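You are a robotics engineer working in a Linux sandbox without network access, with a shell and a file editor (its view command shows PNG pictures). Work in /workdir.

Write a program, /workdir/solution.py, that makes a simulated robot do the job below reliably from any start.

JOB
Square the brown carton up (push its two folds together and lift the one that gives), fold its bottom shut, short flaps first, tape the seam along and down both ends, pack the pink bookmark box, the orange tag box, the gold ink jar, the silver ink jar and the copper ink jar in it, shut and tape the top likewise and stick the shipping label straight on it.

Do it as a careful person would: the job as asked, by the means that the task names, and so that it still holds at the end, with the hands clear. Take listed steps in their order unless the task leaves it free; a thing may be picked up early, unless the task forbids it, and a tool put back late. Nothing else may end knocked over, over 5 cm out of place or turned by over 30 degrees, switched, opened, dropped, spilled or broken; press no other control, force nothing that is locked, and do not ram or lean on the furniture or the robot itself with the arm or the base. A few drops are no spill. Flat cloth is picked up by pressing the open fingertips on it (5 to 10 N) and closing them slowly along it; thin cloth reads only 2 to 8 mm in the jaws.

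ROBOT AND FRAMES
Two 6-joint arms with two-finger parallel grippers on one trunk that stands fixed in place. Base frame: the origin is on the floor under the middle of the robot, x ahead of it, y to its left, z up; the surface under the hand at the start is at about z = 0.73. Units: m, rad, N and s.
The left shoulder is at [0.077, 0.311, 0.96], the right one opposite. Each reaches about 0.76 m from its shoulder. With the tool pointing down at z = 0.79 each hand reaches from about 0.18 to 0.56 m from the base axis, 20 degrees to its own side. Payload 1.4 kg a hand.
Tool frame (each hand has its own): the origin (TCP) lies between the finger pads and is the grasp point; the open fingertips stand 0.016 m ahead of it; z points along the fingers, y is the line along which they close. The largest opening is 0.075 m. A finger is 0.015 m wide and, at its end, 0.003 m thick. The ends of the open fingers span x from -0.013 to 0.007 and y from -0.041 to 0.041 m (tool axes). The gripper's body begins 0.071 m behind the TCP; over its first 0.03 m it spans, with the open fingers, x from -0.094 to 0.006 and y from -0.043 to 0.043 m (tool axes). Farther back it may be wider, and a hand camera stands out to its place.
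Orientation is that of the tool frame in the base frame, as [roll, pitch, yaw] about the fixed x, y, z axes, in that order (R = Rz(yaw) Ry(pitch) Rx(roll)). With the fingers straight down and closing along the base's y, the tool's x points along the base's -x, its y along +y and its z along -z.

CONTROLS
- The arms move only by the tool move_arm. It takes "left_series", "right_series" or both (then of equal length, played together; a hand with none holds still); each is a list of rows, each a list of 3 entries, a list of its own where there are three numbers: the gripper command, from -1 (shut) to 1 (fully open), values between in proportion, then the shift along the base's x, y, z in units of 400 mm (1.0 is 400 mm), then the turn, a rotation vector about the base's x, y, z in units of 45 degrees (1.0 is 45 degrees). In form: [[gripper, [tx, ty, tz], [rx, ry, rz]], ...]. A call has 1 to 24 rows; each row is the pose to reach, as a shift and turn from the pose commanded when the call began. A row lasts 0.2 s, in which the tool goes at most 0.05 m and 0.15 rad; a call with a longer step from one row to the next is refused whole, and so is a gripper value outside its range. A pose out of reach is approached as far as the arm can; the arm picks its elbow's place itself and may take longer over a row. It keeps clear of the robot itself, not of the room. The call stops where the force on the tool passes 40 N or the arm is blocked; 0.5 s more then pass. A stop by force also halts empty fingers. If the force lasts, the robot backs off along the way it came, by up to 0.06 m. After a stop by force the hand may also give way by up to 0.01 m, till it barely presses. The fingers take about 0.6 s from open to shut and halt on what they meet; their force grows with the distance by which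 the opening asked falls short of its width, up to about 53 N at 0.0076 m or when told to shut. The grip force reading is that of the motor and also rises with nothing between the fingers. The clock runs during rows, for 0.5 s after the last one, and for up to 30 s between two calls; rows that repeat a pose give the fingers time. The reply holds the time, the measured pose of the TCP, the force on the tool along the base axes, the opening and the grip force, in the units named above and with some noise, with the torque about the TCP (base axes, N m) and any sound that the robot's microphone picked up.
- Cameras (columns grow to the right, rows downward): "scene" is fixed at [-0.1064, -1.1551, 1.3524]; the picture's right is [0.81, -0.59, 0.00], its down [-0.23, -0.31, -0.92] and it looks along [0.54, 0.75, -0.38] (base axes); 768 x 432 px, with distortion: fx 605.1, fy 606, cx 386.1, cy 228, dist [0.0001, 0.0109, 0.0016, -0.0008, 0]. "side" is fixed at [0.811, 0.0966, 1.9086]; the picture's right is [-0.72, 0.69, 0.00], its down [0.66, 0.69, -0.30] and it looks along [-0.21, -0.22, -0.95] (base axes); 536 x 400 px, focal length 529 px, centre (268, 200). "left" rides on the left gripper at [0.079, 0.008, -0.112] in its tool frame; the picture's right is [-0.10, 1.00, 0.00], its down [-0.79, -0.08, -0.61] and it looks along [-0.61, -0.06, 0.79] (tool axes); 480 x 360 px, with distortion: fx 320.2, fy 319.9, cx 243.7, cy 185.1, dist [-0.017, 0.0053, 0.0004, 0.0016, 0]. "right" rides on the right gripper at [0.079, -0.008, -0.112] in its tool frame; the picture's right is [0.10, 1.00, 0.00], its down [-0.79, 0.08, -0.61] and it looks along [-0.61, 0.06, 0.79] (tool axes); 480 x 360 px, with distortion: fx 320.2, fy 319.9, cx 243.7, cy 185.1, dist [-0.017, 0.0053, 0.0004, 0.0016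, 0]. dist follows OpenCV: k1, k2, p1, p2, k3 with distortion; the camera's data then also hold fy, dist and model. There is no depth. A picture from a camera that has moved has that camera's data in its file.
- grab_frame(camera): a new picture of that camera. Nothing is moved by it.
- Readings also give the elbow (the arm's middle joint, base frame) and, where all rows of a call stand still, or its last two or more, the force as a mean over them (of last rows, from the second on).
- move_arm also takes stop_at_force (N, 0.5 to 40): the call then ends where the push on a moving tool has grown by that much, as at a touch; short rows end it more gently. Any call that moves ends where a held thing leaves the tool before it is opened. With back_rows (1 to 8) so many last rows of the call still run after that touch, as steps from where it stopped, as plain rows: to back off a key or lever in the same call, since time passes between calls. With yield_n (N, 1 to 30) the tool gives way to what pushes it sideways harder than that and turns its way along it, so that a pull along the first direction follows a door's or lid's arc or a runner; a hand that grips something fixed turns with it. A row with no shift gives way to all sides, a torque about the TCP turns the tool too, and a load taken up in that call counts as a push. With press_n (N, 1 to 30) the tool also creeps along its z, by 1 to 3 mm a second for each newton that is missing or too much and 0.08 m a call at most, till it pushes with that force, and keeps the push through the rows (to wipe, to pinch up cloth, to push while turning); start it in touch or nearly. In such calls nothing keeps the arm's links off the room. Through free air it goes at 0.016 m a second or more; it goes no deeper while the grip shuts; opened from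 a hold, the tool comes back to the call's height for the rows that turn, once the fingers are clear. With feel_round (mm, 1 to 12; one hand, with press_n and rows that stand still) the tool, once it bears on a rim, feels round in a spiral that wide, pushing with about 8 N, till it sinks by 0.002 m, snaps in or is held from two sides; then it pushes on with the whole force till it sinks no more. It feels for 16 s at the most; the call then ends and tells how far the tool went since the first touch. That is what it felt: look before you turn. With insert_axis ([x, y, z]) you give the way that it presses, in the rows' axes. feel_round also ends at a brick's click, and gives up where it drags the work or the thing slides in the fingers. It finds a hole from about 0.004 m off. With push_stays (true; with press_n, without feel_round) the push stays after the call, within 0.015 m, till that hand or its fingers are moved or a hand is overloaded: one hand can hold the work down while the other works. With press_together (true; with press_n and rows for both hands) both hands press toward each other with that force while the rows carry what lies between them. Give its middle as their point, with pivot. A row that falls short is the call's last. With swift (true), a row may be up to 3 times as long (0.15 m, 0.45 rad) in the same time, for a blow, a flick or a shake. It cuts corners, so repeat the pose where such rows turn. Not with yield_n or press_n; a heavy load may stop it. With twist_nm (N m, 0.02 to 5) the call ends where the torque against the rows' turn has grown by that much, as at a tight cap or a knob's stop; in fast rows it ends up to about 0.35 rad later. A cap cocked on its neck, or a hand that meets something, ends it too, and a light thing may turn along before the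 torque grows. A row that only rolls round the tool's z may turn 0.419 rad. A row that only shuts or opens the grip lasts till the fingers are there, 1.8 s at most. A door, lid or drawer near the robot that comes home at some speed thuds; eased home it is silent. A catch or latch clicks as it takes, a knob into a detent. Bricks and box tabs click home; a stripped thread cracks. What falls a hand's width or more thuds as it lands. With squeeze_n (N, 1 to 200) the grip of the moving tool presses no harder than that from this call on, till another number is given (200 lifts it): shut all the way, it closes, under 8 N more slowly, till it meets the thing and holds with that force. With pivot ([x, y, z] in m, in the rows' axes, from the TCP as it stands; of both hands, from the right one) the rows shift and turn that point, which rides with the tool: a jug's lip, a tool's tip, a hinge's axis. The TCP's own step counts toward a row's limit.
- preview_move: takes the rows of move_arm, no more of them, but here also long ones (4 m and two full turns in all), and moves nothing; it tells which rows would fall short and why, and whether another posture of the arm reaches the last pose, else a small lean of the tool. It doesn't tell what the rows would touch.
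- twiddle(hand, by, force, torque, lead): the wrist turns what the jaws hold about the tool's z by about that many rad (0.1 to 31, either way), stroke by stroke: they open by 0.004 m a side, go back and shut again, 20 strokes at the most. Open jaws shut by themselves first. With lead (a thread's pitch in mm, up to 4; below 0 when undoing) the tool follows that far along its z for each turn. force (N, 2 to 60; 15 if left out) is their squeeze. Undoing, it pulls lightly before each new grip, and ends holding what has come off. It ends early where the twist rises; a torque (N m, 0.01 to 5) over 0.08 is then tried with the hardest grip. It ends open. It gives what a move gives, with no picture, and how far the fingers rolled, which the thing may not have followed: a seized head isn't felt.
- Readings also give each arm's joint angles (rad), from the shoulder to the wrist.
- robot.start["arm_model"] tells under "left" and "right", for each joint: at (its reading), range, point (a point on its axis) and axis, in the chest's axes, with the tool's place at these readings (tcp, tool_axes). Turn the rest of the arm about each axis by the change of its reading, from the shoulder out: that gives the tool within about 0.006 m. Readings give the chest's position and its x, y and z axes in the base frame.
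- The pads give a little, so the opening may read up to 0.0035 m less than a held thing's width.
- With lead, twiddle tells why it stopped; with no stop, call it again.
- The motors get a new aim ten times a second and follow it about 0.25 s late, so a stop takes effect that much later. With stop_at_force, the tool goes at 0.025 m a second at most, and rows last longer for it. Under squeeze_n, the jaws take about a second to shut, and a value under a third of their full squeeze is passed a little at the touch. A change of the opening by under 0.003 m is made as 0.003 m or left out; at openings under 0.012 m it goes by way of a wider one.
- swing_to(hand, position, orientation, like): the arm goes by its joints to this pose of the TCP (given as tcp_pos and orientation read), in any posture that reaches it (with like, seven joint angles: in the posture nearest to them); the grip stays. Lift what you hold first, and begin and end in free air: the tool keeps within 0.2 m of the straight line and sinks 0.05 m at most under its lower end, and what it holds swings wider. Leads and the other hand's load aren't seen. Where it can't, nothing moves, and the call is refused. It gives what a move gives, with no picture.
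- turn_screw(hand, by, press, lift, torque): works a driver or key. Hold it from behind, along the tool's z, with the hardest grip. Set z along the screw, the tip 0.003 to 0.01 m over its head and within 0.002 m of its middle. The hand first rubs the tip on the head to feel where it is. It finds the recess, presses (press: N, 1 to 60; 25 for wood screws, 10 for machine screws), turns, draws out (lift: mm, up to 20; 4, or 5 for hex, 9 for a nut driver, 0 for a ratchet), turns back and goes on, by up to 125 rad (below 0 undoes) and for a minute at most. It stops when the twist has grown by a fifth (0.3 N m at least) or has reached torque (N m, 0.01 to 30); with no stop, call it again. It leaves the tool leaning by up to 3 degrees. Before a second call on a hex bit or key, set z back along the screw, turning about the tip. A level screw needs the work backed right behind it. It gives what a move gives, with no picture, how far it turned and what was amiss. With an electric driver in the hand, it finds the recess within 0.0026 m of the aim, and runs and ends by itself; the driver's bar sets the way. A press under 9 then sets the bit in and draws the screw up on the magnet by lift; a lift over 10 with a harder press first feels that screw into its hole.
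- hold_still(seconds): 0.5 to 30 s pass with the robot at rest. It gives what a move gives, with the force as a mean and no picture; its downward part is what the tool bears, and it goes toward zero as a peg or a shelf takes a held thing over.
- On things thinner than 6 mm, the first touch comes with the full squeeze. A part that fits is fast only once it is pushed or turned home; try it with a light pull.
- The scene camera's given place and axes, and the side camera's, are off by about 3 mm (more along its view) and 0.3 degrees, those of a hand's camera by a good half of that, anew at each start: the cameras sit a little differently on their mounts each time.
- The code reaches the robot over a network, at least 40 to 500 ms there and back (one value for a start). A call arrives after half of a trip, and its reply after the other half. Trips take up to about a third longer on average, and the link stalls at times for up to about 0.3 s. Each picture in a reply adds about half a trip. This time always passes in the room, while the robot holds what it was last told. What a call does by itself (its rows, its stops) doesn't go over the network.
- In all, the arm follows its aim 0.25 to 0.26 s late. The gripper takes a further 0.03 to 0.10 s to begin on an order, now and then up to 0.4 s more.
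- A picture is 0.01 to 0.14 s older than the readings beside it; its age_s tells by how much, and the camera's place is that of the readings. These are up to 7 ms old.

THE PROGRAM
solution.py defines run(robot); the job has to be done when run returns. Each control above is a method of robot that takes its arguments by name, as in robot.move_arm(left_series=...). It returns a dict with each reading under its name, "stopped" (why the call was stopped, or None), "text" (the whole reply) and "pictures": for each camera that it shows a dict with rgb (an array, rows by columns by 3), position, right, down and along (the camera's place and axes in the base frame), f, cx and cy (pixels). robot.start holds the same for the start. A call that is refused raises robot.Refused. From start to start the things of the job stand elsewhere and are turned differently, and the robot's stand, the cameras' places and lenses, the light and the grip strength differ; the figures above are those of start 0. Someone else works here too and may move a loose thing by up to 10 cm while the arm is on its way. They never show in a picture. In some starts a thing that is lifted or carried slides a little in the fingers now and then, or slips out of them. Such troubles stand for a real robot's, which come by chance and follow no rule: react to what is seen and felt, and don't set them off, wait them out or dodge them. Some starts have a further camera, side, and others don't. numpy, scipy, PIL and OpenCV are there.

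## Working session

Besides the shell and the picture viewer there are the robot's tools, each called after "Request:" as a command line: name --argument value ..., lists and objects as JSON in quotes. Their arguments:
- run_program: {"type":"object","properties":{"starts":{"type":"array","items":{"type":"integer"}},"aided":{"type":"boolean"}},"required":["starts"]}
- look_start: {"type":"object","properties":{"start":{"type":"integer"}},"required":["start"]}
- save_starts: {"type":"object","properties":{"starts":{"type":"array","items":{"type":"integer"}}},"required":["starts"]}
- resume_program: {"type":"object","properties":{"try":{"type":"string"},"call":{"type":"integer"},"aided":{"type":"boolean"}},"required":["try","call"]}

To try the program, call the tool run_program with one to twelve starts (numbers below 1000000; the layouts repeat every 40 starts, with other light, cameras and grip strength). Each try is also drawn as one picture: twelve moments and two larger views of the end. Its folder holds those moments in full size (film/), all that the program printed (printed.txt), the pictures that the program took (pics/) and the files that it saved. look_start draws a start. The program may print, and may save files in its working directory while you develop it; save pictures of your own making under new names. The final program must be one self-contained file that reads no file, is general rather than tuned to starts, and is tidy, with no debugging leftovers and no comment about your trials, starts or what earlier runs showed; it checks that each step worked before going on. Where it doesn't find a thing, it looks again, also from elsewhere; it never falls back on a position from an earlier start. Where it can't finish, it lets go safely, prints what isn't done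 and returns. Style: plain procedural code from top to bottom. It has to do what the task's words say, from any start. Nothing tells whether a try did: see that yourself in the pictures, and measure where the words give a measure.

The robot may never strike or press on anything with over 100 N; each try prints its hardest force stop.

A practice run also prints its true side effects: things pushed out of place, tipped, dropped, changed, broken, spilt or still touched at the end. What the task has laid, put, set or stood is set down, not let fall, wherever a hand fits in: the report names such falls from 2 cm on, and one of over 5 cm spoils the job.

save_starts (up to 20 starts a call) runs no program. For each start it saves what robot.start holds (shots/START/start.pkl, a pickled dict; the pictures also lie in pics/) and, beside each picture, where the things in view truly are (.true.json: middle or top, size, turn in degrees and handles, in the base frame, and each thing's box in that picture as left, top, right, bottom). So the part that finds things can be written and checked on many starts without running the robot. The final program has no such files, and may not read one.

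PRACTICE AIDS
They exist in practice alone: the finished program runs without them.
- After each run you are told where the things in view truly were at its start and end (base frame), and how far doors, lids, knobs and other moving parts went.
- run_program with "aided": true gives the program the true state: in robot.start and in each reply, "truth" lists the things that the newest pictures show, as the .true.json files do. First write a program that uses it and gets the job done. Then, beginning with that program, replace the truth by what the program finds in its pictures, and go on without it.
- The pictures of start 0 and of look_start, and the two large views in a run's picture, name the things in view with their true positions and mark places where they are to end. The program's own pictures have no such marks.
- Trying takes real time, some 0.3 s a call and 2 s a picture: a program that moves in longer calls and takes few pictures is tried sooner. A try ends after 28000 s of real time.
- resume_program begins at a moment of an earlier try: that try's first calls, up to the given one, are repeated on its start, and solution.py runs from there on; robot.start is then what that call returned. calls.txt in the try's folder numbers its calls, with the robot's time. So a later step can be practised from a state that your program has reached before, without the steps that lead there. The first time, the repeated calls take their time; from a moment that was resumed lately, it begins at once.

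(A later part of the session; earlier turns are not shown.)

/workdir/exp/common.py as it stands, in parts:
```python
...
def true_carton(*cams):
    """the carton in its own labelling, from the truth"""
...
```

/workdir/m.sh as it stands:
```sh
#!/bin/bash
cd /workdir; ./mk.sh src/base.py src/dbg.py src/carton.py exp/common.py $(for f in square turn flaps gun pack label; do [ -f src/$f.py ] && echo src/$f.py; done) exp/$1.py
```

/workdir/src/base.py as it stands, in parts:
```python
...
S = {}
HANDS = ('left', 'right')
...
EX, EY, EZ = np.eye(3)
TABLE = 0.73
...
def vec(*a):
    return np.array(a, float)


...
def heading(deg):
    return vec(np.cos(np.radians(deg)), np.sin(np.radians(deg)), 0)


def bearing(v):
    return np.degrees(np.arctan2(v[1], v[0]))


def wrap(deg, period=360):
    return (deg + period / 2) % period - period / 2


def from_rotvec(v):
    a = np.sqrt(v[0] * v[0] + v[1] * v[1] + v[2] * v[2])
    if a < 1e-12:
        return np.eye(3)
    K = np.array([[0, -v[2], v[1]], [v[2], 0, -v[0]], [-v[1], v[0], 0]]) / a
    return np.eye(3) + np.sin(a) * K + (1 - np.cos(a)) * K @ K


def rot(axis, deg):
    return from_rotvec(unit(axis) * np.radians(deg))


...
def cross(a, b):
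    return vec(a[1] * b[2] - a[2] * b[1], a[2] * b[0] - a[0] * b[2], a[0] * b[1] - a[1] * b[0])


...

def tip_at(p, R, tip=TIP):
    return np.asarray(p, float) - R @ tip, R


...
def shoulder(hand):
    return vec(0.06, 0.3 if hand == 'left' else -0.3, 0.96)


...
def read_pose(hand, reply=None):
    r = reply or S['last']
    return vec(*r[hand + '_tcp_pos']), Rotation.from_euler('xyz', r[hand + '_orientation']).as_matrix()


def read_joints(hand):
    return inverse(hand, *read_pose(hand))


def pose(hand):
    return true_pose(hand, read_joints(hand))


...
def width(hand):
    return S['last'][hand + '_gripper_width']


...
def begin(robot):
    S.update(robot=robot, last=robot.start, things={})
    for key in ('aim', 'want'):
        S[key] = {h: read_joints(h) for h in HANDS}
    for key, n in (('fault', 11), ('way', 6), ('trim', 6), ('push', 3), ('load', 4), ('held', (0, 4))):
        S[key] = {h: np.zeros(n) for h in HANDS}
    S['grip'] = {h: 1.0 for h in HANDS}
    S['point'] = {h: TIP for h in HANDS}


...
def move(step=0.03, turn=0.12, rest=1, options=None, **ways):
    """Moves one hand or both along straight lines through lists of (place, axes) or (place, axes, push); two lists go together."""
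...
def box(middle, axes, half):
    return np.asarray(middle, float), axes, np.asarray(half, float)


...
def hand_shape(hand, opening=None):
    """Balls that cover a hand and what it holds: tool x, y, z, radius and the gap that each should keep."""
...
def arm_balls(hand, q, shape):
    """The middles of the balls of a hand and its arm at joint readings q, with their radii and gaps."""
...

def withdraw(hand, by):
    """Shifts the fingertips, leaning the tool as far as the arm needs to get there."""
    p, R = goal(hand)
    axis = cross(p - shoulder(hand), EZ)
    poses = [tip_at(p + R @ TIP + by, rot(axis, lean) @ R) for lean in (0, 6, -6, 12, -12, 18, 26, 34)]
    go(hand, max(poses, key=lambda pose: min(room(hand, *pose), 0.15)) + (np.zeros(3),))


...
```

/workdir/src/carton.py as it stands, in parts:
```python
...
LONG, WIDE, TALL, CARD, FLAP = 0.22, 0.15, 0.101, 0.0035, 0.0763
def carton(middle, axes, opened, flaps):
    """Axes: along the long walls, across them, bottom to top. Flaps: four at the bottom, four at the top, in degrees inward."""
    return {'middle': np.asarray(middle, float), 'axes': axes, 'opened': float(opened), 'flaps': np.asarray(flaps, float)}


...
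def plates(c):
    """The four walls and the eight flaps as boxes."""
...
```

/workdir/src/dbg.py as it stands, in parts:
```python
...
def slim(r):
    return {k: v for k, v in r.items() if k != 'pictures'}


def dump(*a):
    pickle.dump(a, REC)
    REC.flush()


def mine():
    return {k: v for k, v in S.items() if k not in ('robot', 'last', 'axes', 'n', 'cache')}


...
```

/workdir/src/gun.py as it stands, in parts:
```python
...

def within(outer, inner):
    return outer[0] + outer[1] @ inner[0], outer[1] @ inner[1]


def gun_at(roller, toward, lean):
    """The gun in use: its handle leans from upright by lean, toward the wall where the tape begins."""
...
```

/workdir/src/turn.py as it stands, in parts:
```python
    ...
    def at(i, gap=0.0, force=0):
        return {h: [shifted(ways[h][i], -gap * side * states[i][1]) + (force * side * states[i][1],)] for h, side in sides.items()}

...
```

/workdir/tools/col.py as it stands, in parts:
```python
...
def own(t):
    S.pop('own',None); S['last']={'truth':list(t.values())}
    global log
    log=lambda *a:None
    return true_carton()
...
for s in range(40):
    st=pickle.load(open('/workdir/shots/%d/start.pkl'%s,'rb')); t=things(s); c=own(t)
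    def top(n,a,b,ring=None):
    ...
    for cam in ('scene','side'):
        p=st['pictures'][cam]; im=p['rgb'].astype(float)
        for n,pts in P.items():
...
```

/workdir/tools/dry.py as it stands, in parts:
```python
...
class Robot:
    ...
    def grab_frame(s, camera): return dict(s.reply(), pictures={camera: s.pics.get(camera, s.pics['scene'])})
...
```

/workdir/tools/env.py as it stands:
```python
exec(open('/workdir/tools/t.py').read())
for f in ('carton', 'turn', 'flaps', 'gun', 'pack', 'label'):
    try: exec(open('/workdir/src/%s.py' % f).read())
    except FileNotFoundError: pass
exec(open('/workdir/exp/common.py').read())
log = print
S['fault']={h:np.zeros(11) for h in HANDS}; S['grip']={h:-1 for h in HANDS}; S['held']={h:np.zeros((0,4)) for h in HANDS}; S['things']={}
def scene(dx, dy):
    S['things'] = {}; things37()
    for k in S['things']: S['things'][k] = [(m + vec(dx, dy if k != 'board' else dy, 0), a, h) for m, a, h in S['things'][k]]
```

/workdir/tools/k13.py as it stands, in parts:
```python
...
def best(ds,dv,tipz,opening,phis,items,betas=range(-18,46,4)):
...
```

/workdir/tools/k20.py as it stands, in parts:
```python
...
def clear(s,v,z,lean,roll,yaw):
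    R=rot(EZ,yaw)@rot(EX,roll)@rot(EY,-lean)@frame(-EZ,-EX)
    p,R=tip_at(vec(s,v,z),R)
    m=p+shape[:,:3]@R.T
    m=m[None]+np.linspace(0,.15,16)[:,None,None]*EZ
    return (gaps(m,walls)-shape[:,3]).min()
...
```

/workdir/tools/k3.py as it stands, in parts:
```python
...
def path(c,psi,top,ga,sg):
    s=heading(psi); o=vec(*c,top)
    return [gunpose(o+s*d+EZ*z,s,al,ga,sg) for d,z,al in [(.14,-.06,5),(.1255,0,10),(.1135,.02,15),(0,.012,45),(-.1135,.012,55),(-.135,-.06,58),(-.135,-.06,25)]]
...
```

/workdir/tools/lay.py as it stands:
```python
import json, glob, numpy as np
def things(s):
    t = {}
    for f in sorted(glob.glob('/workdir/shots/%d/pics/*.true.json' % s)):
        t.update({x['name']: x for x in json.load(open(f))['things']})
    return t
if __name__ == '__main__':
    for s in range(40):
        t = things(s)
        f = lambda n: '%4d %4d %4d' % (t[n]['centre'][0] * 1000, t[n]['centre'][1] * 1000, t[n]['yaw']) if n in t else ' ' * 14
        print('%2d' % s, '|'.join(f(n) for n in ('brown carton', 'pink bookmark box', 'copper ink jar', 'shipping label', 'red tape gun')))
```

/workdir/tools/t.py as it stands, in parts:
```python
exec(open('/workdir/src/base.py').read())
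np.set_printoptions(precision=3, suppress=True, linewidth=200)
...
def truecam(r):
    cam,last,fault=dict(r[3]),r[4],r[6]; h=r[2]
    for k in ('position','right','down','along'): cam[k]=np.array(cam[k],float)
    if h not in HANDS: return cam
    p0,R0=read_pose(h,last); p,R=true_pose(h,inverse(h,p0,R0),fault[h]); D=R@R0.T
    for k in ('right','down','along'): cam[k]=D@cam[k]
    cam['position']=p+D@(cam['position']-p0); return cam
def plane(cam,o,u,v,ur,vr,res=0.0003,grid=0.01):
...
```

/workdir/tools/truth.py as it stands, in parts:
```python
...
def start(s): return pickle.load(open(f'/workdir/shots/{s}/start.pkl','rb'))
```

View /workdir/v/a.png

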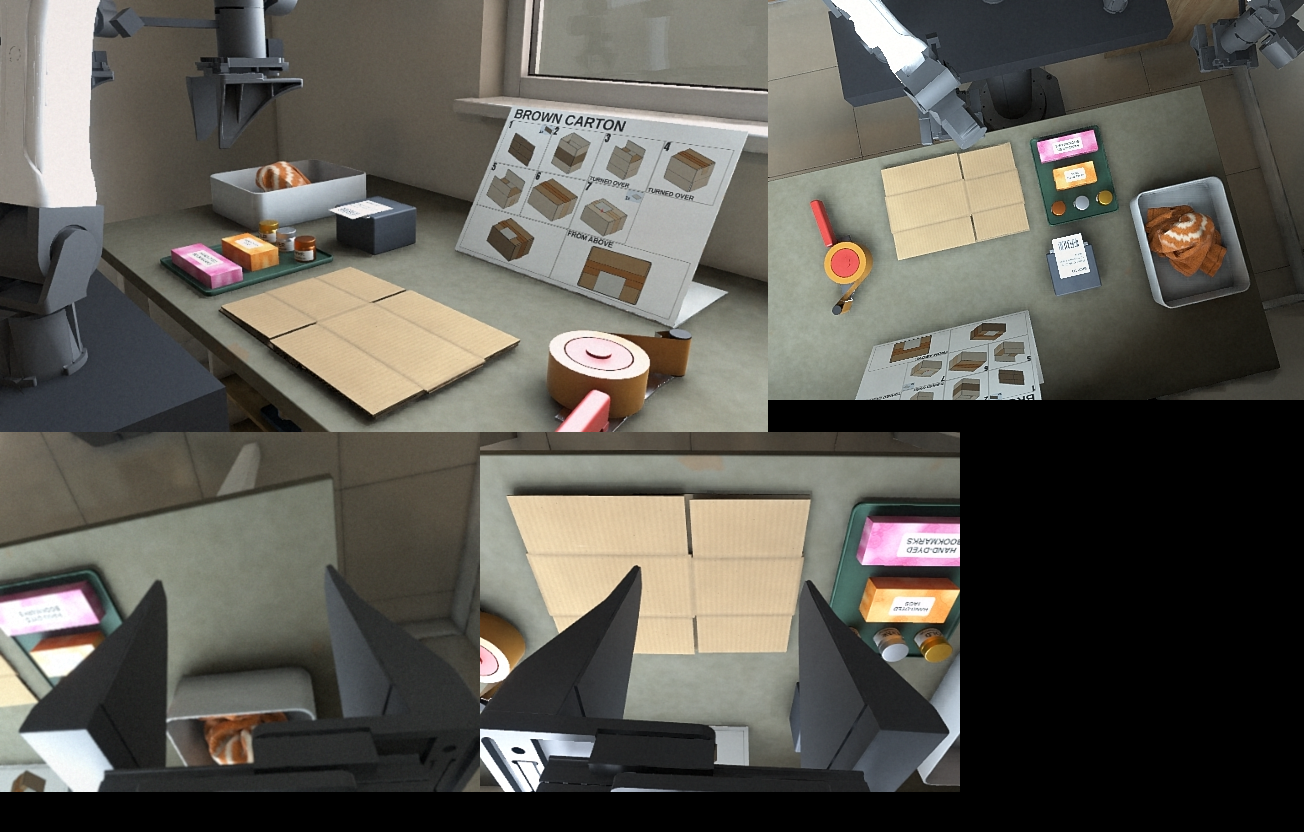

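```bash
cd /workdir && cat >> tools/env.py <<'E'
def truth():
    t = S['last'].get('truth') or []
    t = t['things'] if isinstance(t, dict) else t
    return {x['name']: x for x in t}
E
sed -i 's/^    global log/    import env/; s/^    log=lambda \*a:None/    env.log=lambda *a:None/' tools/col.py && python3 tools/col.py
```

```text
carton  rel [0.03 0.06 0.12 0.14 0.17] [0.04 0.07 0.11 0.16 0.22] [-0.51  0.07  0.22  0.52  0.62]
        abs [0.   0.03 0.08 0.14 0.17] [0.11 0.13 0.18 0.25 0.26] [4.72 4.99 5.2  5.44 5.51]
table   rel [-0.11 -0.09 -0.04  0.04  0.09] [-0.04  0.    0.07  0.13  0.15] [4.1  4.62 4.96 5.31 5.54]
        abs [-0.11 -0.09 -0.04  0.04  0.09] [-0.04  0.    0.07  0.13  0.15] [4.1  4.62 4.96 5.31 5.54]
pink    rel [-0.05  0.22  0.39  0.46  0.53] [-0.37 -0.36 -0.3  -0.18 -0.14] [-0.59 -0.05  0.32  0.67  1.03]
        abs [-0.13  0.19  0.35  0.46  0.51] [-0.3  -0.28 -0.22 -0.14 -0.  ] [4.57 4.96 5.3  5.48 5.55]
orange  rel [-0.1   0.12  0.32  0.42  0.51] [-0.21  0.27  0.45  0.6   0.74] [-0.63 -0.17  0.21  0.51  0.84]
        abs [-0.13  0.09  0.29  0.43  0.48] [-0.14  0.32  0.5   0.67  0.78] [4.57 4.86 5.17 5.31 5.41]
gold    rel [-0.03  0.01  0.25  0.33  0.49] [-0.12 -0.07  0.74  1.01  1.12] [-1.36 -1.01 -0.5   0.15  0.34]
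        abs [-0.1  -0.06  0.22  0.33  0.43] [-0.1  -0.04  0.84  1.07  1.16] [3.84 3.98 4.48 4.99 5.27]
silver  rel [-0.12 -0.1  -0.02  0.05  0.22] [-0.2  -0.17 -0.1   0.01  0.08] [-1.24 -0.67 -0.15  0.46  0.68]
        abs [-0.13 -0.12 -0.05  0.03  0.19] [-0.12 -0.1  -0.04  0.05  0.17] [3.62 4.42 4.77 5.47 5.56]
copper  rel [0.06 0.2  0.53 0.65 0.67] [-0.07  0.09  0.54  0.76  0.82] [-1.36 -1.12 -0.71 -0.05  0.16]
        abs [0.01 0.14 0.5  0.62 0.66] [0.05 0.18 0.6  0.78 0.88] [3.64 3.85 4.25 4.98 5.13]
label   rel [-0.09 -0.04  0.    0.05  0.08] [-0.15 -0.14 -0.08 -0.02  0.01] [-0.24  0.12  0.51  0.86  0.99]
        abs [-0.1  -0.08 -0.03  0.01  0.05] [-0.1  -0.06 -0.01  0.02  0.02] [5.04 5.18 5.49 5.57 5.57]
tray    rel [-0.47 -0.37 -0.01  0.7   0.86] [-0.17 -0.1   0.09  0.47  0.61] [-2.   -1.21 -0.79  0.41  0.81]
        abs [-0.43 -0.41 -0.07  0.68  0.83] [-0.14 -0.09  0.17  0.55  0.66] [3.39 3.65 4.17 5.31 5.57]
```

View /workdir/v/a.png

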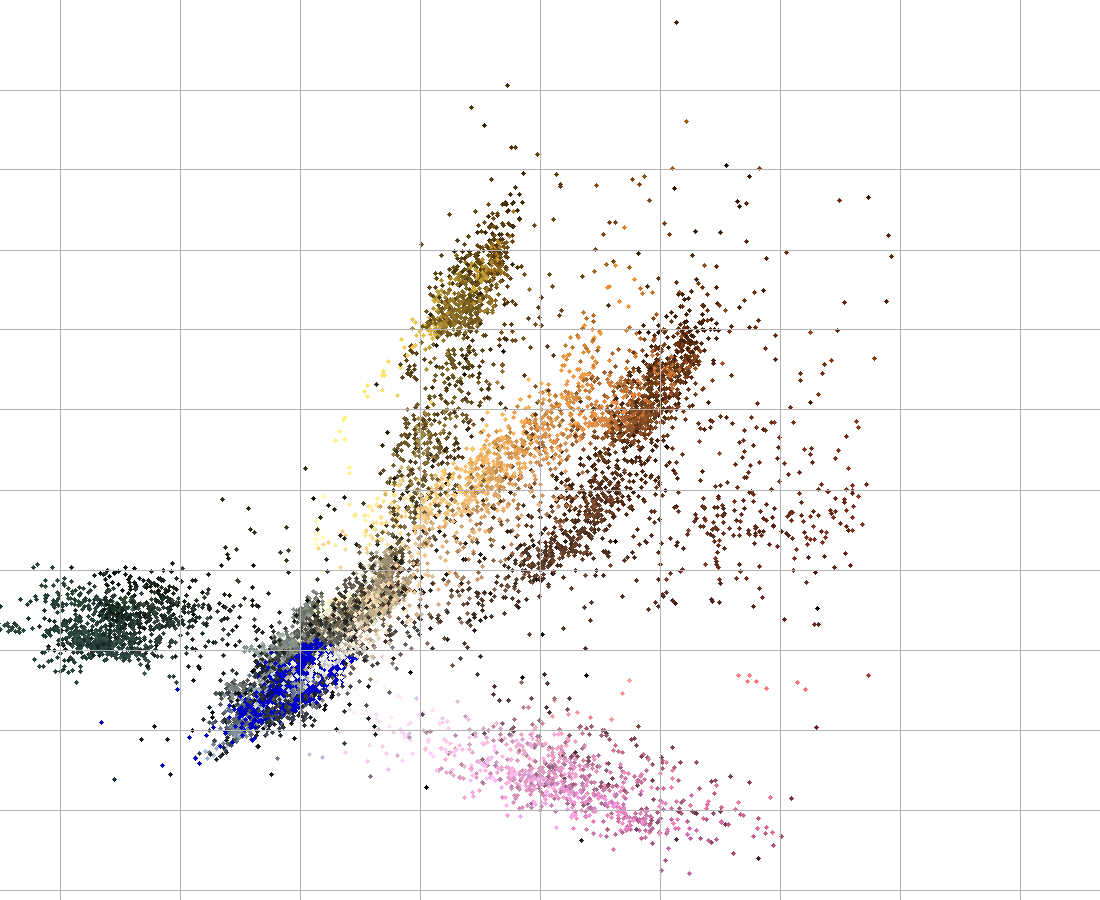

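```bash
cd /workdir && cat > /tmp/o.py <<'E'
import sys; sys.path.insert(0,'/workdir/tools')
from env import *
from lay import things
ims=[]
for s in (0,3,6,9,17,26,28,29,31,33,34,36):
    st=pickle.load(open('/workdir/shots/%d/start.pkl'%s,'rb')); t=things(s); x=t['pink bookmark box']; R=rot(EZ,x['yaw']+90)
    im=plane(st['pictures']['side'],vec(*x['centre'][:2],.73),-R[:,1],-R[:,0],(-.45,.85),(-.6,.2),res=.003,grid=.1)
    cv2.putText(im,str(s),(5,20),0,.7,(255,255,255),2); ims.append(im)
cv2.imwrite('/workdir/v/a.png',np.vstack([np.hstack(ims[i:i+3]) for i in range(0,12,3)]))
E
python3 /tmp/o.py
```

```text
(no output)
```

View /workdir/v/a.png

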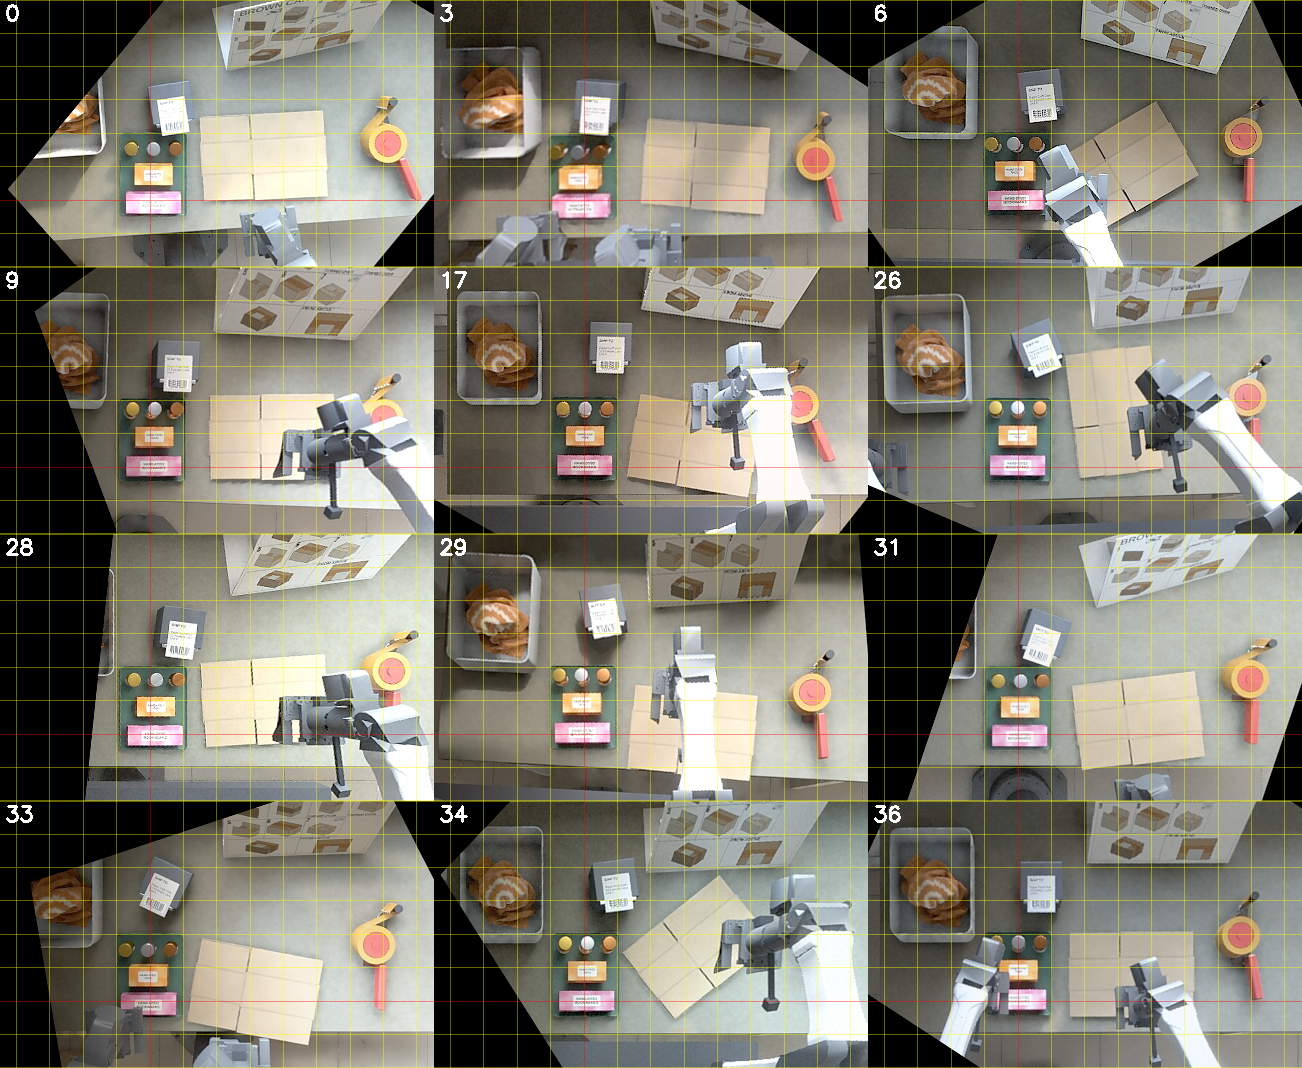

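```bash
cd /workdir && cat > src/see.py <<'E'


# ---------------------------------------------------------------- pictures

# A colour's direction from the table's hue (red over green, green over blue), its tolerance, and the strengths between which it sets in.
HUES = {'tan': (47, 20, 0.04, 0.11), 'pink': (-38, 18, 0.06, 0.2), 'orange': (52, 12, 0.2, 0.38), 'gold': (73, 7, 0.2, 0.45), 'copper': (42, 10, 0.2, 0.45),
        'green': (165, 25, 0.08, 0.2), 'red': (2, 14, 0.12, 0.35), 'grey': (230, 50, 0.02, 0.07), 'table': (0, 180, 0.11, 0.05)}
CUBE = np.array([[x, y, z] for x in (-1, 1) for y in (-1, 1) for z in (-1, 1)], float)
DRUM = np.array([heading(a) + z * EZ for a in range(0, 360, 15) for z in (-1, 1)])


def ramp(v, low, high):
    return np.clip((v - low) / (high - low), 0, 1)


def nudged(at, by):
    return at[0] + by[:3], from_rotvec(by[3:6]) @ at[1]


def picture(name, shot=None):
    """A camera's view: where it stood, its lens, brightness and hues without the lens's distortion, and what the arms hide."""
    shot = shot or grab(name)
    K = np.array([[shot['f'], 0, shot['cx']], [0, shot.get('fy', shot['f']), shot['cy']], [0, 0, 1]])
    rgba = cv2.undistort(np.dstack([shot['rgb'], np.ones(shot['rgb'].shape[:2])]).astype(np.float32), K, np.array(shot.get('dist', np.zeros(5)), float))
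    sharp, soft = [np.log(cv2.GaussianBlur(rgba[..., :3], (0, 0), blur) + 10) for blur in (0.7, 1.0)]
    view = dict(name=name, K=K, look=np.dstack([sharp.mean(2), soft[..., :2] - soft[..., 1:]]), free=(rgba[..., 3] > 0.99).astype(np.uint8), arms=np.zeros((0, 4)))
    view['pose'] = vec(*shot['position']), Rotation.from_matrix(np.array([shot[k] for k in ('right', 'down', 'along')]).T).as_matrix()
    if name in HANDS:
        p, R = read_pose(name)
        view.update(q=read_joints(name), mount=(R.T @ (view['pose'][0] - p), R.T @ view['pose'][1]))
        view['pose'] = within(pose(name), view['mount'])
        fingers = hand_shape(name, width(name))[:64, :3]
        for side in (0, 1):
            ends = np.vstack([fingers[side::2], fingers[side::2] * vec(1, 0, 1) + (side - 0.5) * width(name) * EY])
            cv2.fillConvexPoly(view['free'], cv2.convexHull(pixels(dict(view, pose=view['mount']), ends)[0].astype(np.int32)), 0)
        view['free'][int(K[1, 2] + 0.32 * K[1, 1]):] = 0
    else:
        view['pose'] = nudged(view['pose'], S['nudge'].get(name, np.zeros(6)))
    view['free'] = cv2.erode(view['free'], np.ones((11, 11), np.uint8), borderValue=0)
    for hand in HANDS:
        middles, radii, _ = arm_balls(hand, read_joints(hand), hand_shape(hand, width(hand)))
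        upper = middles[-1] + np.linspace(0, 1, 6)[:, None] * (shoulder(hand) - middles[-1])
        balls = np.vstack([np.c_[middles, np.maximum(radii, 0.012) + 0.004], np.c_[upper, np.full(6, 0.05)]])
        view['arms'] = np.vstack([view['arms'], balls[-14 - len(S['held'][hand]):-14] if hand == name else balls])
    return view


def pixels(view, points):
    """Where points lie in a picture, and their depth."""
    h = (points - view['pose'][0]) @ (view['pose'][1] @ view['K'].T)
    return h[..., :2] / np.maximum(h[..., 2:], 0.001), h[..., 2]


def sample(image, uv):
    return cv2.remap(image, uv.reshape(-1, uv.shape[-2], 2).astype(np.float32), None, cv2.INTER_LINEAR).reshape(uv.shape[:-1] + image.shape[2:])


def likeness(view, colour):
    """How much each pixel has a colour, from 0 to 1."""
    if colour not in view:
        a, b = np.moveaxis(view['look'][..., 1:] - np.median(S['cast'][view['name']], 0), 2, 0)
        direction, tolerance, weak, strong = HUES[colour]
        off = np.abs(wrap(np.degrees(np.arctan2(b, a)) - direction))
        view[colour] = (ramp(np.hypot(a, b), weak, strong) * ramp(off, 1.8 * tolerance, tolerance) * ramp(view['look'][..., 0], 2.9, 3.4)).astype(np.float32)
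    return view[colour]


def crossings(origin, points, boxes):
    """For rays from an origin through points, the share of the way at which each enters each box, or infinity."""
    middle, axes, half = [np.array(part) for part in zip(*boxes)]
    start, way = np.einsum('bi,bij->bj', origin - middle, axes), np.einsum('ni,bij->nbj', points - origin, axes) + 1e-12
    near, far = ((-np.sign(way) * half - start) / way).max(-1), ((np.sign(way) * half - start) / way).min(-1)
    return np.where((near < far) & (near > 0), near, np.inf)


def in_sight(view, points, boxes):
    origin, (uv, depth) = view['pose'][0], pixels(view, points)
    rays, balls = points - origin, view['arms'][:, :3] - origin
    length = np.linalg.norm(rays, axis=1)
    along = np.clip(rays @ balls.T / length[:, None], 0, length[:, None])
    hidden = ((balls ** 2).sum(1) - 2 * along * (rays @ balls.T) / length[:, None] + along ** 2 < view['arms'][:, 3] ** 2).any(1)
    if len(boxes):
        hidden |= crossings(origin, points, boxes).min(1) < 1
    return (depth > 0.03) & (sample(view['free'], uv[None])[0] > 0) & ~hidden


def balance(view):
    """Notes the hue that the bare table has in a camera."""
    spots = np.array([[x, y, TABLE] for x in np.arange(0.3, 0.7, 0.012) for y in np.arange(-0.7, 0.4, 0.012)])
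    boxes = [(middle, axes, half + 0.03) for parts in S['things'].values() for middle, axes, half in parts]
    hues = sample(view['look'], pixels(view, spots[in_sight(view, spots, boxes)])[0][None].reshape(1, -1, 2))[0, :, 1:] if in_sight(view, spots, boxes).sum() > 40 else ()
    if len(hues) or view['name'] not in S['cast']:
        S['cast'].setdefault(view['name'], []).append(np.median(hues, 0) if len(hues) else vec(-0.04, 0.07))
    return view


# ---------------------------------------------------------------- fitting shapes to pictures

def vertices(parts):
    """A part is a box, its colour, and CUBE or DRUM for its form."""
    return [middle + (form * half) @ axes.T for (middle, axes, half), _, form in parts]


def contour(view, parts, others, spacing, only=None):
    """Points on the outlines of parts that a view shows, each between two vertices, with the direction out of the outline."""
    origin, rows, first, every = view['pose'][0], [np.zeros((0, 4))], 0, vertices(parts)
    for i, ends in enumerate(every):
        uv, depth = pixels(view, ends)
        if depth.min() > 0.02 and only in (None, i):
            a = cv2.convexHull(uv.astype(np.float32), returnPoints=False)[:, 0]
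            b = np.roll(a, -1)
            lengths = np.linalg.norm(ends[b] - ends[a], axis=1)
            gone = np.arange(spacing / 2, lengths.sum(), spacing)
            j = np.searchsorted(lengths.cumsum(), gone)
            rows.append(np.c_[first + a[j], first + b[j], 1 - (lengths.cumsum()[j] - gone) / lengths[j], np.full(len(j), i)])
        first += len(ends)
    rows, every = np.vstack(rows), np.vstack(every)
    (a, b, part), share = rows[:, [0, 1, 3]].T.astype(int), rows[:, 2:3]
    points = every[a] + (every[b] - every[a]) * share
    out = np.cross(every[b] - every[a], points - origin)
    out /= np.linalg.norm(out, axis=1, keepdims=True) + 1e-12
    line = dict(a=a, b=b, share=share, points=points, out=out, colour=np.array([p[1] for p in parts])[part])
    if not len(points):
        return dict(line, backed=np.zeros(0, bool))
    hits = crossings(origin, points + 0.003 * out, [p[0] for p in parts])
    hits[np.arange(len(part)), part] = np.inf
    hits[np.array([p[1] for p in parts]) != line['colour'][:, None]] += np.where(hits[np.array([p[1] for p in parts]) != line['colour'][:, None]] > 0.98, np.inf, 0)
    behind = (hits.min(1) - 1) * np.linalg.norm(points - origin, axis=1)
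    keep = in_sight(view, points, others) & (behind > 0.012)
    return {key: value[keep] for key, value in dict(line, backed=np.isfinite(behind)).items()}


def colours(view, line, uv):
    """How much pixels have the colour of the outline's point that they belong to; the points run along the first axis."""
    found = np.zeros(uv.shape[:-1], np.float32)
    for colour in set(line['colour']):
        found[line['colour'] == colour] = sample(likeness(view, colour), uv[line['colour'] == colour])
    return found


def edges(view, line, reach):
    """The likeliest edge within a reach of each point of an outline: how far out it lies, how sure it is, and a pixel's size there."""
    pixel = pixels(view, line['points'])[1] / view['K'][0, 0]
    count = int(max(reach / np.median(pixel), 1.5) * 2)
    offsets = np.arange(-count - 6, count + 7) / 2
    uv = pixels(view, line['points'][:, None] + (pixel[:, None] * offsets)[..., None] * line['out'][:, None])[0]
    look, own, free = sample(view['look'], uv), colours(view, line, uv), sample(view['free'], uv)
    change = np.linalg.norm((look[:, 8:-4] - look[:, 4:-8]) * vec(1, 3, 2), axis=-1)
    inner, outer = np.maximum(own[:, :-12], own[:, 2:-10]), np.minimum(own[:, 12:], own[:, 10:-2])
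    sure = change / (change + 0.12) * (0.15 + 0.85 * inner) * (1 - np.where(line['backed'], 0.4, 0.75 * outer.T).T) * free[:, 6:-6]
    sure[:, 1:-1] *= (change[:, 1:-1] >= change[:, 2:]) & (change[:, 1:-1] >= change[:, :-2])
    j = 1 + (sure * np.exp(-0.5 * (offsets[6:-6] * 2 / count) ** 2))[:, 1:-1].argmax(1)
    i = np.arange(len(j))
    before, peak, after = change[i, j - 1], change[i, j], change[i, j + 1]
    fine = np.clip((after - before) / (4 * peak - 2 * before - 2 * after + 1e-9), -0.5, 0.5)
    return (offsets[j + 6] + fine / 2) * pixel, sure[i, j], pixel


def cover(view, parts, others, move, margin):
    """How well an outline parts its colour from the rest, for each of many ways in which move shifts its points."""
    line = contour(view, parts, others, 2 * margin)
    line = {key: value[~line['backed']] for key, value in line.items()}
    if not len(line['points']):
        return 0
    inner, outer = [pixels(view, move(line['points'] + side * margin * line['out']).swapaxes(0, 1))[0] for side in (-1, 1)]
    return ((colours(view, line, inner) - 0.25 - 0.75 * colours(view, line, outer)) * sample(view['free'], inner) * sample(view['free'], outer)).sum(0)


def search(make, views, others, ranges, step, yaws):
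    """Of all shifts within ranges of x and y and these turns, the one at which make(x, y, yaw) covers its colours best."""
    middle = np.mean(ranges, 1)
    shifts = np.array([[x, y, 0] for x in np.arange(*ranges[0], step) - middle[0] for y in np.arange(*ranges[1], step) - middle[1]])
    scores = np.array([sum(cover(view, make(vec(*middle, yaw)), others, lambda points: points + shifts[:, None], step) for view in views) + np.zeros(len(shifts))
                       for yaw in yaws])
    i, j = np.unravel_index(scores.argmax(), scores.shape)
    return vec(*(middle + shifts[j, :2]), yaws[i])


def refine(make, x, spread, views, others, slops, reaches, spacing=0.007):
    """Fits the numbers x of the shape make(x) to the edges in views, each of which may be off by its slop in place and turn.
    Gives x, the share of the outline that was found, and for all numbers (x, then six a view) their changes and what is known of them."""
    n, prior = len(x), np.concatenate([spread] + [np.repeat(slop, 3) for slop in slops])
    change, known, found = np.zeros(len(prior)), np.eye(len(prior)), []
    for reach in reaches:
        parts = make(x + change[:n])
        slopes = np.stack([np.vstack(vertices(make(x + change[:n] + 0.01 * d))) - np.vstack(vertices(parts)) for d in np.diag(spread)] or [np.vstack(vertices(parts))], -1)[..., :n] / 0.01
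        rows, found = [np.zeros((0, len(prior) + 3))], []
        for i, view in enumerate(views):
            view = dict(view, pose=nudged(view['pose'], change[n + 6 * i:n + 6 * i + 6]))
            line = contour(view, parts, others, spacing)
            if len(line['points']) > 3:
                miss, sure, pixel = edges(view, line, reach)
                J = np.zeros((len(miss), len(prior)))
                J[:, :n] = np.einsum('ni,nij->nj', line['out'], slopes[line['a']] + (slopes[line['b']] - slopes[line['a']]) * line['share'][..., None])
                J[:, n + 6 * i:n + 6 * i + 6] = -np.c_[line['out'], np.cross(line['points'] - view['pose'][0], line['out'])] * np.repeat(slops[i], 3)
                rows.append(np.c_[J, miss, sure ** 2, np.hypot(pixel, 0.0007)])
                found += list(((sure > 0.25) & (np.abs(miss) < 2 * pixel + 0.001))[~line['backed']])
                views[i].update({key: view[key] for key in HUES if key in view})
        rows, step = np.vstack(rows), np.zeros(len(prior))
        J, (miss, sure, size) = rows[:, :-3], rows[:, -3:].T
        for tolerance in (1, 0.5, 0.3, 0.25):
            weight = sure / size ** 2 / (1 + ((miss - J @ step) / np.maximum(tolerance * reach, size)) ** 2) ** 2
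            known = J.T * weight @ J + np.eye(len(prior))
            step = np.linalg.solve(known, J.T @ (weight * miss) - change / prior)
        change += step * prior
    return x + change[:n], np.sum(found) / (len(found) + 8), change, known / np.outer(prior, prior)
E
cat > src/things.py <<'E'


# ---------------------------------------------------------------- how the things look

def part(at, middle, half, colour, form=CUBE):
    return box(at[0] + at[1] @ middle, at[1], half), colour, form


def placed(x, z):
    return vec(x[0], x[1], z), rot(EZ, x[2])


def flat_carton(x):
    u = heading(x[2])
    return carton(vec(x[0], x[1], TABLE + 0.0061), np.stack([u, EZ, cross(u, EZ)], 1), 2, np.zeros(8))


def carton_parts(c):
    return [(plate, 'tan', CUBE) for plate in plates(c)]
E
sed -i 's/for f in square turn/for f in see things square turn/' m.sh
python3 - <<'E'
import sys; sys.path.insert(0,'/workdir/tools')
from env import *
import env
from lay import things
t=things(37); S['last']={'truth':list(t.values())}; c=true_carton(); print(c)
for b in plates(c): print(b[0],b[2])
for n,x in t.items():
    if 'carton' in n: print(n,x.get('centre'),x.get('size'),x.get('pivot'),x.get('now'))
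E
```

```text
   > #0 carton [ 460. -230.  736.] u [-0.  1.  0.] w [ 1.  0. -0.] open 2 [ 0.  0.  0. -0.  0.  0.  0.  0.] fit 0.5 n14
{'middle': array([ 0.46 , -0.23 ,  0.736]), 'axes': array([[-0.   ,  0.001,  1.   ],
       [ 1.   , -0.001,  0.   ],
       [ 0.001,  1.   , -0.001]]), 'opened': 2.0, 'flaps': array([ 0.,  0.,  0., -0.,  0.,  0.,  0.,  0.])}
[ 0.46  -0.155  0.732] [0.11  0.051 0.002]
[ 0.46  -0.12   0.738] [0.075 0.051 0.002]
[ 0.46  -0.305  0.741] [0.11  0.051 0.002]
[ 0.46  -0.34   0.734] [0.075 0.051 0.002]
[ 0.371 -0.155  0.732] [0.107 0.038 0.002]
[ 0.375 -0.12   0.738] [0.072 0.038 0.002]
[ 0.371 -0.305  0.741] [0.107 0.038 0.002]
[ 0.375 -0.34   0.734] [0.072 0.038 0.002]
[ 0.549 -0.155  0.732] [0.107 0.038 0.002]
[ 0.545 -0.12   0.738] [0.072 0.038 0.002]
[ 0.549 -0.305  0.74 ] [0.107 0.038 0.002]
[ 0.545 -0.34   0.734] [0.072 0.038 0.002]
brown carton [0.46, -0.155, 0.732] [0.22, 0.101, 0.004] None None
brown carton inside None [0.208, 0.138] None None
brown carton left bottom flap [0.375, -0.12, 0.738] None [0.413, -0.12, 0.738] 0.0
brown carton front bottom flap [0.371, -0.155, 0.732] None [0.409, -0.155, 0.732] 0.0
brown carton left wall [0.46, -0.12, 0.738] None [0.46, -0.195, 0.739] 2.0
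brown carton back bottom flap [0.371, -0.305, 0.741] None [0.409, -0.305, 0.741] 0.0
brown carton right bottom flap [0.375, -0.34, 0.734] None [0.413, -0.34, 0.734] -0.0
brown carton back wall [0.46, -0.305, 0.741] None [0.46, -0.415, 0.739] 178.0
brown carton left top flap [0.545, -0.12, 0.738] None [0.507, -0.12, 0.738] 0.0
brown carton right wall [0.46, -0.34, 0.734] None [0.46, -0.265, 0.733] 2.0
```

```bash
cd /workdir && cat >> src/dbg.py <<'E'


def grab(name):
    S['n'] = S.get('n', 0) + 1
    r = S['robot'].grab_frame(camera=name)
    S['last'] = {**S['last'], **slim(r)}
    dump('snap', S['n'], name, r['pictures'][name], slim(S['last']), r.get('truth'), {h: np.copy(S['fault'][h]) for h in HANDS}, mine())
    return r['pictures'][name]
E
python3 - <<'E'
import re
s=open('/workdir/src/base.py').read()
s=s.replace("S.update(robot=robot, last=robot.start, things={})","S.update(robot=robot, last=robot.start, things={}, cast={}, nudge={}, fixed=[name for name in robot.start['pictures'] if name not in HANDS])")
s=s.replace("def tip_at(","""def within(outer, inner):
    return outer[0] + outer[1] @ inner[0], outer[1] @ inner[1]


def tip_at(""")
s=s.replace("\n\n\n\n\ndef withdraw","\n\n\ndef withdraw")
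open('/workdir/src/base.py','w').write(s)
s=open('/workdir/src/gun.py').read()
s=s.replace("""def within(outer, inner):
    return outer[0] + outer[1] @ inner[0], outer[1] @ inner[1]


""","")
open('/workdir/src/gun.py','w').write(s)
E
cat >> src/things.py <<'E'


def flat_parts(x):
    """The upper face of the flat carton."""
    upper = [plates(flat_carton(x))[k] for k in (1, 2, 5, 6, 9, 10)]
    return [(box(middle + CARD / 2 * EZ - trim * axes[:, 1], axes, half * vec(1, 1, 0.05) - trim * EY), 'tan', CUBE)
            for (middle, axes, half), trim in zip(upper, (0, 0, 0.0004, 0.0009, 0.0004, 0.0009))]
E
sed -i "s/for f in ('carton', 'turn'/for f in ('carton', 'see', 'things', 'turn'/" tools/env.py
cat >> tools/env.py <<'E'
from lay import things
import time
def start(s):
    st=pickle.load(open('/workdir/shots/%d/start.pkl'%s,'rb'))
    class R: pass
    R.start=st; S.clear(); begin(R); return st
def draw(view, parts, others=(), reach=0.004, rgb=None, scale=1):
    L=view['look']; g=np.exp(L[...,0]+(L[...,2]-L[...,1])/3); im=np.dstack([g/np.exp(L[...,2]),g,g*np.exp(L[...,1])])-10
    im=(255*(np.clip(im,0,255)/255)**.8).astype(np.uint8); im[view['free']==0]//=2
    im=cv2.resize(im,None,fx=scale,fy=scale,interpolation=cv2.INTER_CUBIC)
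    if len(parts):
        line=contour(view,parts,others,0.007)
        if len(line['points'])>3:
            miss,sure,pixel=edges(view,line,reach)
            for uv,s,m,p,b in zip(pixels(view,line['points'])[0],sure,miss,pixel,line['backed']):
                cv2.circle(im,tuple(((uv+.5)*scale*16-8).astype(int).tolist()),20,((0,255,0) if not b else (255,255,0)) if s>.25 and abs(m)<2*p+.001 else ((0,0,255) if not b else (255,0,255)),-1,16,4)
    return im
def mosaic(ims,cols=3,w=480,f='/workdir/v/a.png'):
    ims=[cv2.resize(i,(w,int(i.shape[0]*w/i.shape[1])),interpolation=cv2.INTER_AREA) for i in ims]; h=max(i.shape[0] for i in ims)
    ims=[np.pad(i,((0,h-i.shape[0]),(0,0),(0,0))) for i in ims]; ims+=[ims[0]*0]*(-len(ims)%cols)
    cv2.imwrite(f,np.vstack([np.hstack(ims[i:i+cols]) for i in range(0,len(ims),cols)]))
def quiet(*a): pass
def own(t):
    global log
    S.pop('own',None); keep=S.get('last'); S['last']={'truth':list(t.values())}; l=log; log=quiet; c=true_carton(); log=l; S['last']=keep; return c
E
cat > /tmp/f.py <<'E'
import sys; sys.path.insert(0,'/workdir/tools')
from env import *
for s in range(40):
    st=start(s); c=own(things(s)); t0=time.time()
    out=[]
    for names in (['scene'],['scene','side']):
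        vs=[balance(picture(n,st['pictures'][n])) for n in names]
        x=search(flat_parts,vs,[],[(.25,.7),(-.55,.1)],.012,np.arange(0,180,8))
        x,f,ch,kn=max([refine(flat_parts,x+vec(0,0,a),vec(.02,.02,5),vs,[],[(.003,.005)]*len(vs),(.015,.008,.004,.003)) for a in (0,180)],key=lambda r:r[1])
        out+=[((x[:2]-c['middle'][:2])*1000).round(1),round(wrap(x[2]-bearing(c['axes'][:,0])),1),round(f,2)]
    print(s,*out,round(time.time()-t0,1))
E
python3 /tmp/f.py
```

```text
0 [-15.5 -26.5] 0.3 0.57 [ -4.8 -11.5] 0.2 0.48 1.2
1 [-13.2  -9. ] -0.4 0.87 [-3.5 -3.8] 0.3 0.65 1.2
2 [ -6.  -11.9] 0.2 0.7 [-3.6 -3.2] -0.3 0.75 1.2
3 [-2.6 18.4] -0.2 0.47 [-2.4 -0.6] -0.1 0.55 1.2
4 [ -3.7 -12.7] -0.1 0.75 [-3.4 -9.8] -0.2 0.71 1.1
5 [-19.3 -24.8] -0.8 0.54 [-5.7 -7.8] -2.0 0.44 1.2
6 [-10.7 -15.4] -0.6 0.67 [-2.9 -7.1] -0.0 0.7 1.2
7 [-22.8 -27.1] 0.5 0.69 [ -6.7 -16.9] 0.1 0.71 1.2
8 [-19.6 -23.1] -0.5 0.61 [-0.2 -5.7] -0.3 0.76 1.2
9 [-20.5 -18.7] -1.2 0.5 [-3.3 -2.7] 179.7 0.48 1.2
10 [ -3.5 -22.2] 0.1 0.87 [-1.8 -9.4] 0.3 0.76 1.2
11 [ -6.1 -29. ] 0.3 0.78 [ -1.8 -18.5] 0.3 0.72 1.1
12 [ -78.4 -350.3] 123.6 0.07 [-3.9 -4.4] 0.4 0.52 1.1
13 [ -8.1 -25.1] 0.7 0.82 [ -5.1 -16.4] -0.2 0.72 1.1
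14 [-11.3 -21.5] 0.6 0.8 [ -5.5 -11.1] 0.5 0.78 1.1
15 [-2.6 10.4] 0.9 0.74 [-0.1  8.4] 0.5 0.7 1.1
16 [-8.6 -4. ] -0.2 0.82 [-2.  -1.7] -0.3 0.68 1.1
17 [ -7.5 -13.2] -0.1 0.58 [ -4.2 -10.6] -0.1 0.6 1.2
18 [  93.3 -232.9] 42.8 0.19 [-0.2 -1.5] -0.2 0.61 1.1
19 [-16.3  -8.8] -0.3 0.75 [-5.5 -5.3] -0.1 0.83 1.1
20 [  0.5 -12.3] -0.4 0.84 [-2.1 -8.5] -0.2 0.79 1.0
21 [-16.5  -8.5] -0.6 0.72 [-14.7  -6.3] -0.3 0.8 1.1
22 [-5.2 -6.6] -0.5 0.76 [-6.1 -5.3] -0.3 0.76 1.3
23 [ -4.3 -19.4] 0.9 0.9 [ -1.  -13.2] 0.3 0.78 1.2
24 [-7.6 -7.8] 0.9 0.5 [-1.5 -0.5] -0.0 0.48 1.3
25 [  91.8 -323.5] 90.8 0.25 [-2.9 -9.5] -0.0 0.57 1.2
26 [ -0.1 -11.3] -0.0 0.64 [-2.4 -5.7] -0.1 0.7 1.1
27 [ -8.7 -14.6] 0.1 0.85 [-7.3 -9.8] -0.0 0.83 1.1
28 [-11.9 -24.1] -0.6 0.78 [-10.9 -19.3] -0.4 0.71 1.2
29 [-11.2 -16.2] 0.3 0.74 [ -9.1 -10.7] -0.1 0.57 1.1
30 [-18.3 -43.9] 1.0 0.77 [-1.  -5.4] 0.2 0.79 1.2
31 [-10.1 -10.1] -0.1 0.87 [-5.6 -3.2] -0.3 0.75 1.2
32 [-19.1  38.5] -1.1 0.46 [-0.6  5.7] 0.3 0.71 1.1
33 [ 28.  195.6] 0.5 0.31 [5.2 3.3] 179.7 0.35 1.2
34 [-12.8 -31.1] 0.8 0.71 [-14.6 -22.1] 0.9 0.43 1.2
35 [-8.8 -5.1] -0.2 0.78 [-4.9 -4.9] -0.4 0.74 1.2
36 [   9.8 -325.9] 128.8 0.26 [-2.4 -1.1] -0.1 0.4 1.3
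37 [-17.9 -15.8] 0.4 0.82 [-12.4 -10.4] 0.1 0.72 1.3
38 [-10.9  -8.8] 0.6 0.89 [-7.6 -7.3] 0.0 0.82 1.3
39 [ -7.1 -10.7] 0.8 0.5 [-3.6 -9.6] 0.4 0.53 1.3
```

```bash
cd /workdir && cat > /tmp/g.py <<'E'
import sys; sys.path.insert(0,'/workdir/tools')
from env import *
ims=[]
for s in (7,30,12):
    st=start(s); c=own(things(s)); x=vec(*c['middle'][:2],bearing(c['axes'][:,0]))
    for n in ('scene','side'):
        v=balance(picture(n,st['pictures'][n])); im=draw(v,flat_parts(x),scale=3); u=(pixels(v,c['middle'])[0]*3).astype(int)
        w,h=(480,200) if n=='scene' else (300,200)
        im=np.pad(im,((500,500),(500,500),(0,0)))[u[1]+500-h:u[1]+500+h,u[0]+500-w:u[0]+500+w]; ims.append(im)
    print(S['cast'])
cv2.imwrite('v/a.png',np.vstack([np.hstack(ims[i:i+2]) for i in (0,2,4)]))
E
python3 /tmp/g.py
```

```text
{'scene': [array([0.058, 0.125], dtype=float32)], 'side': [array([0.054, 0.14 ], dtype=float32)]}
{'scene': [array([0.047, 0.131], dtype=float32)], 'side': [array([-0.01 ,  0.092], dtype=float32)]}
{'scene': [array([0.086, 0.175], dtype=float32)], 'side': [array([0.052, 0.147], dtype=float32)]}
```

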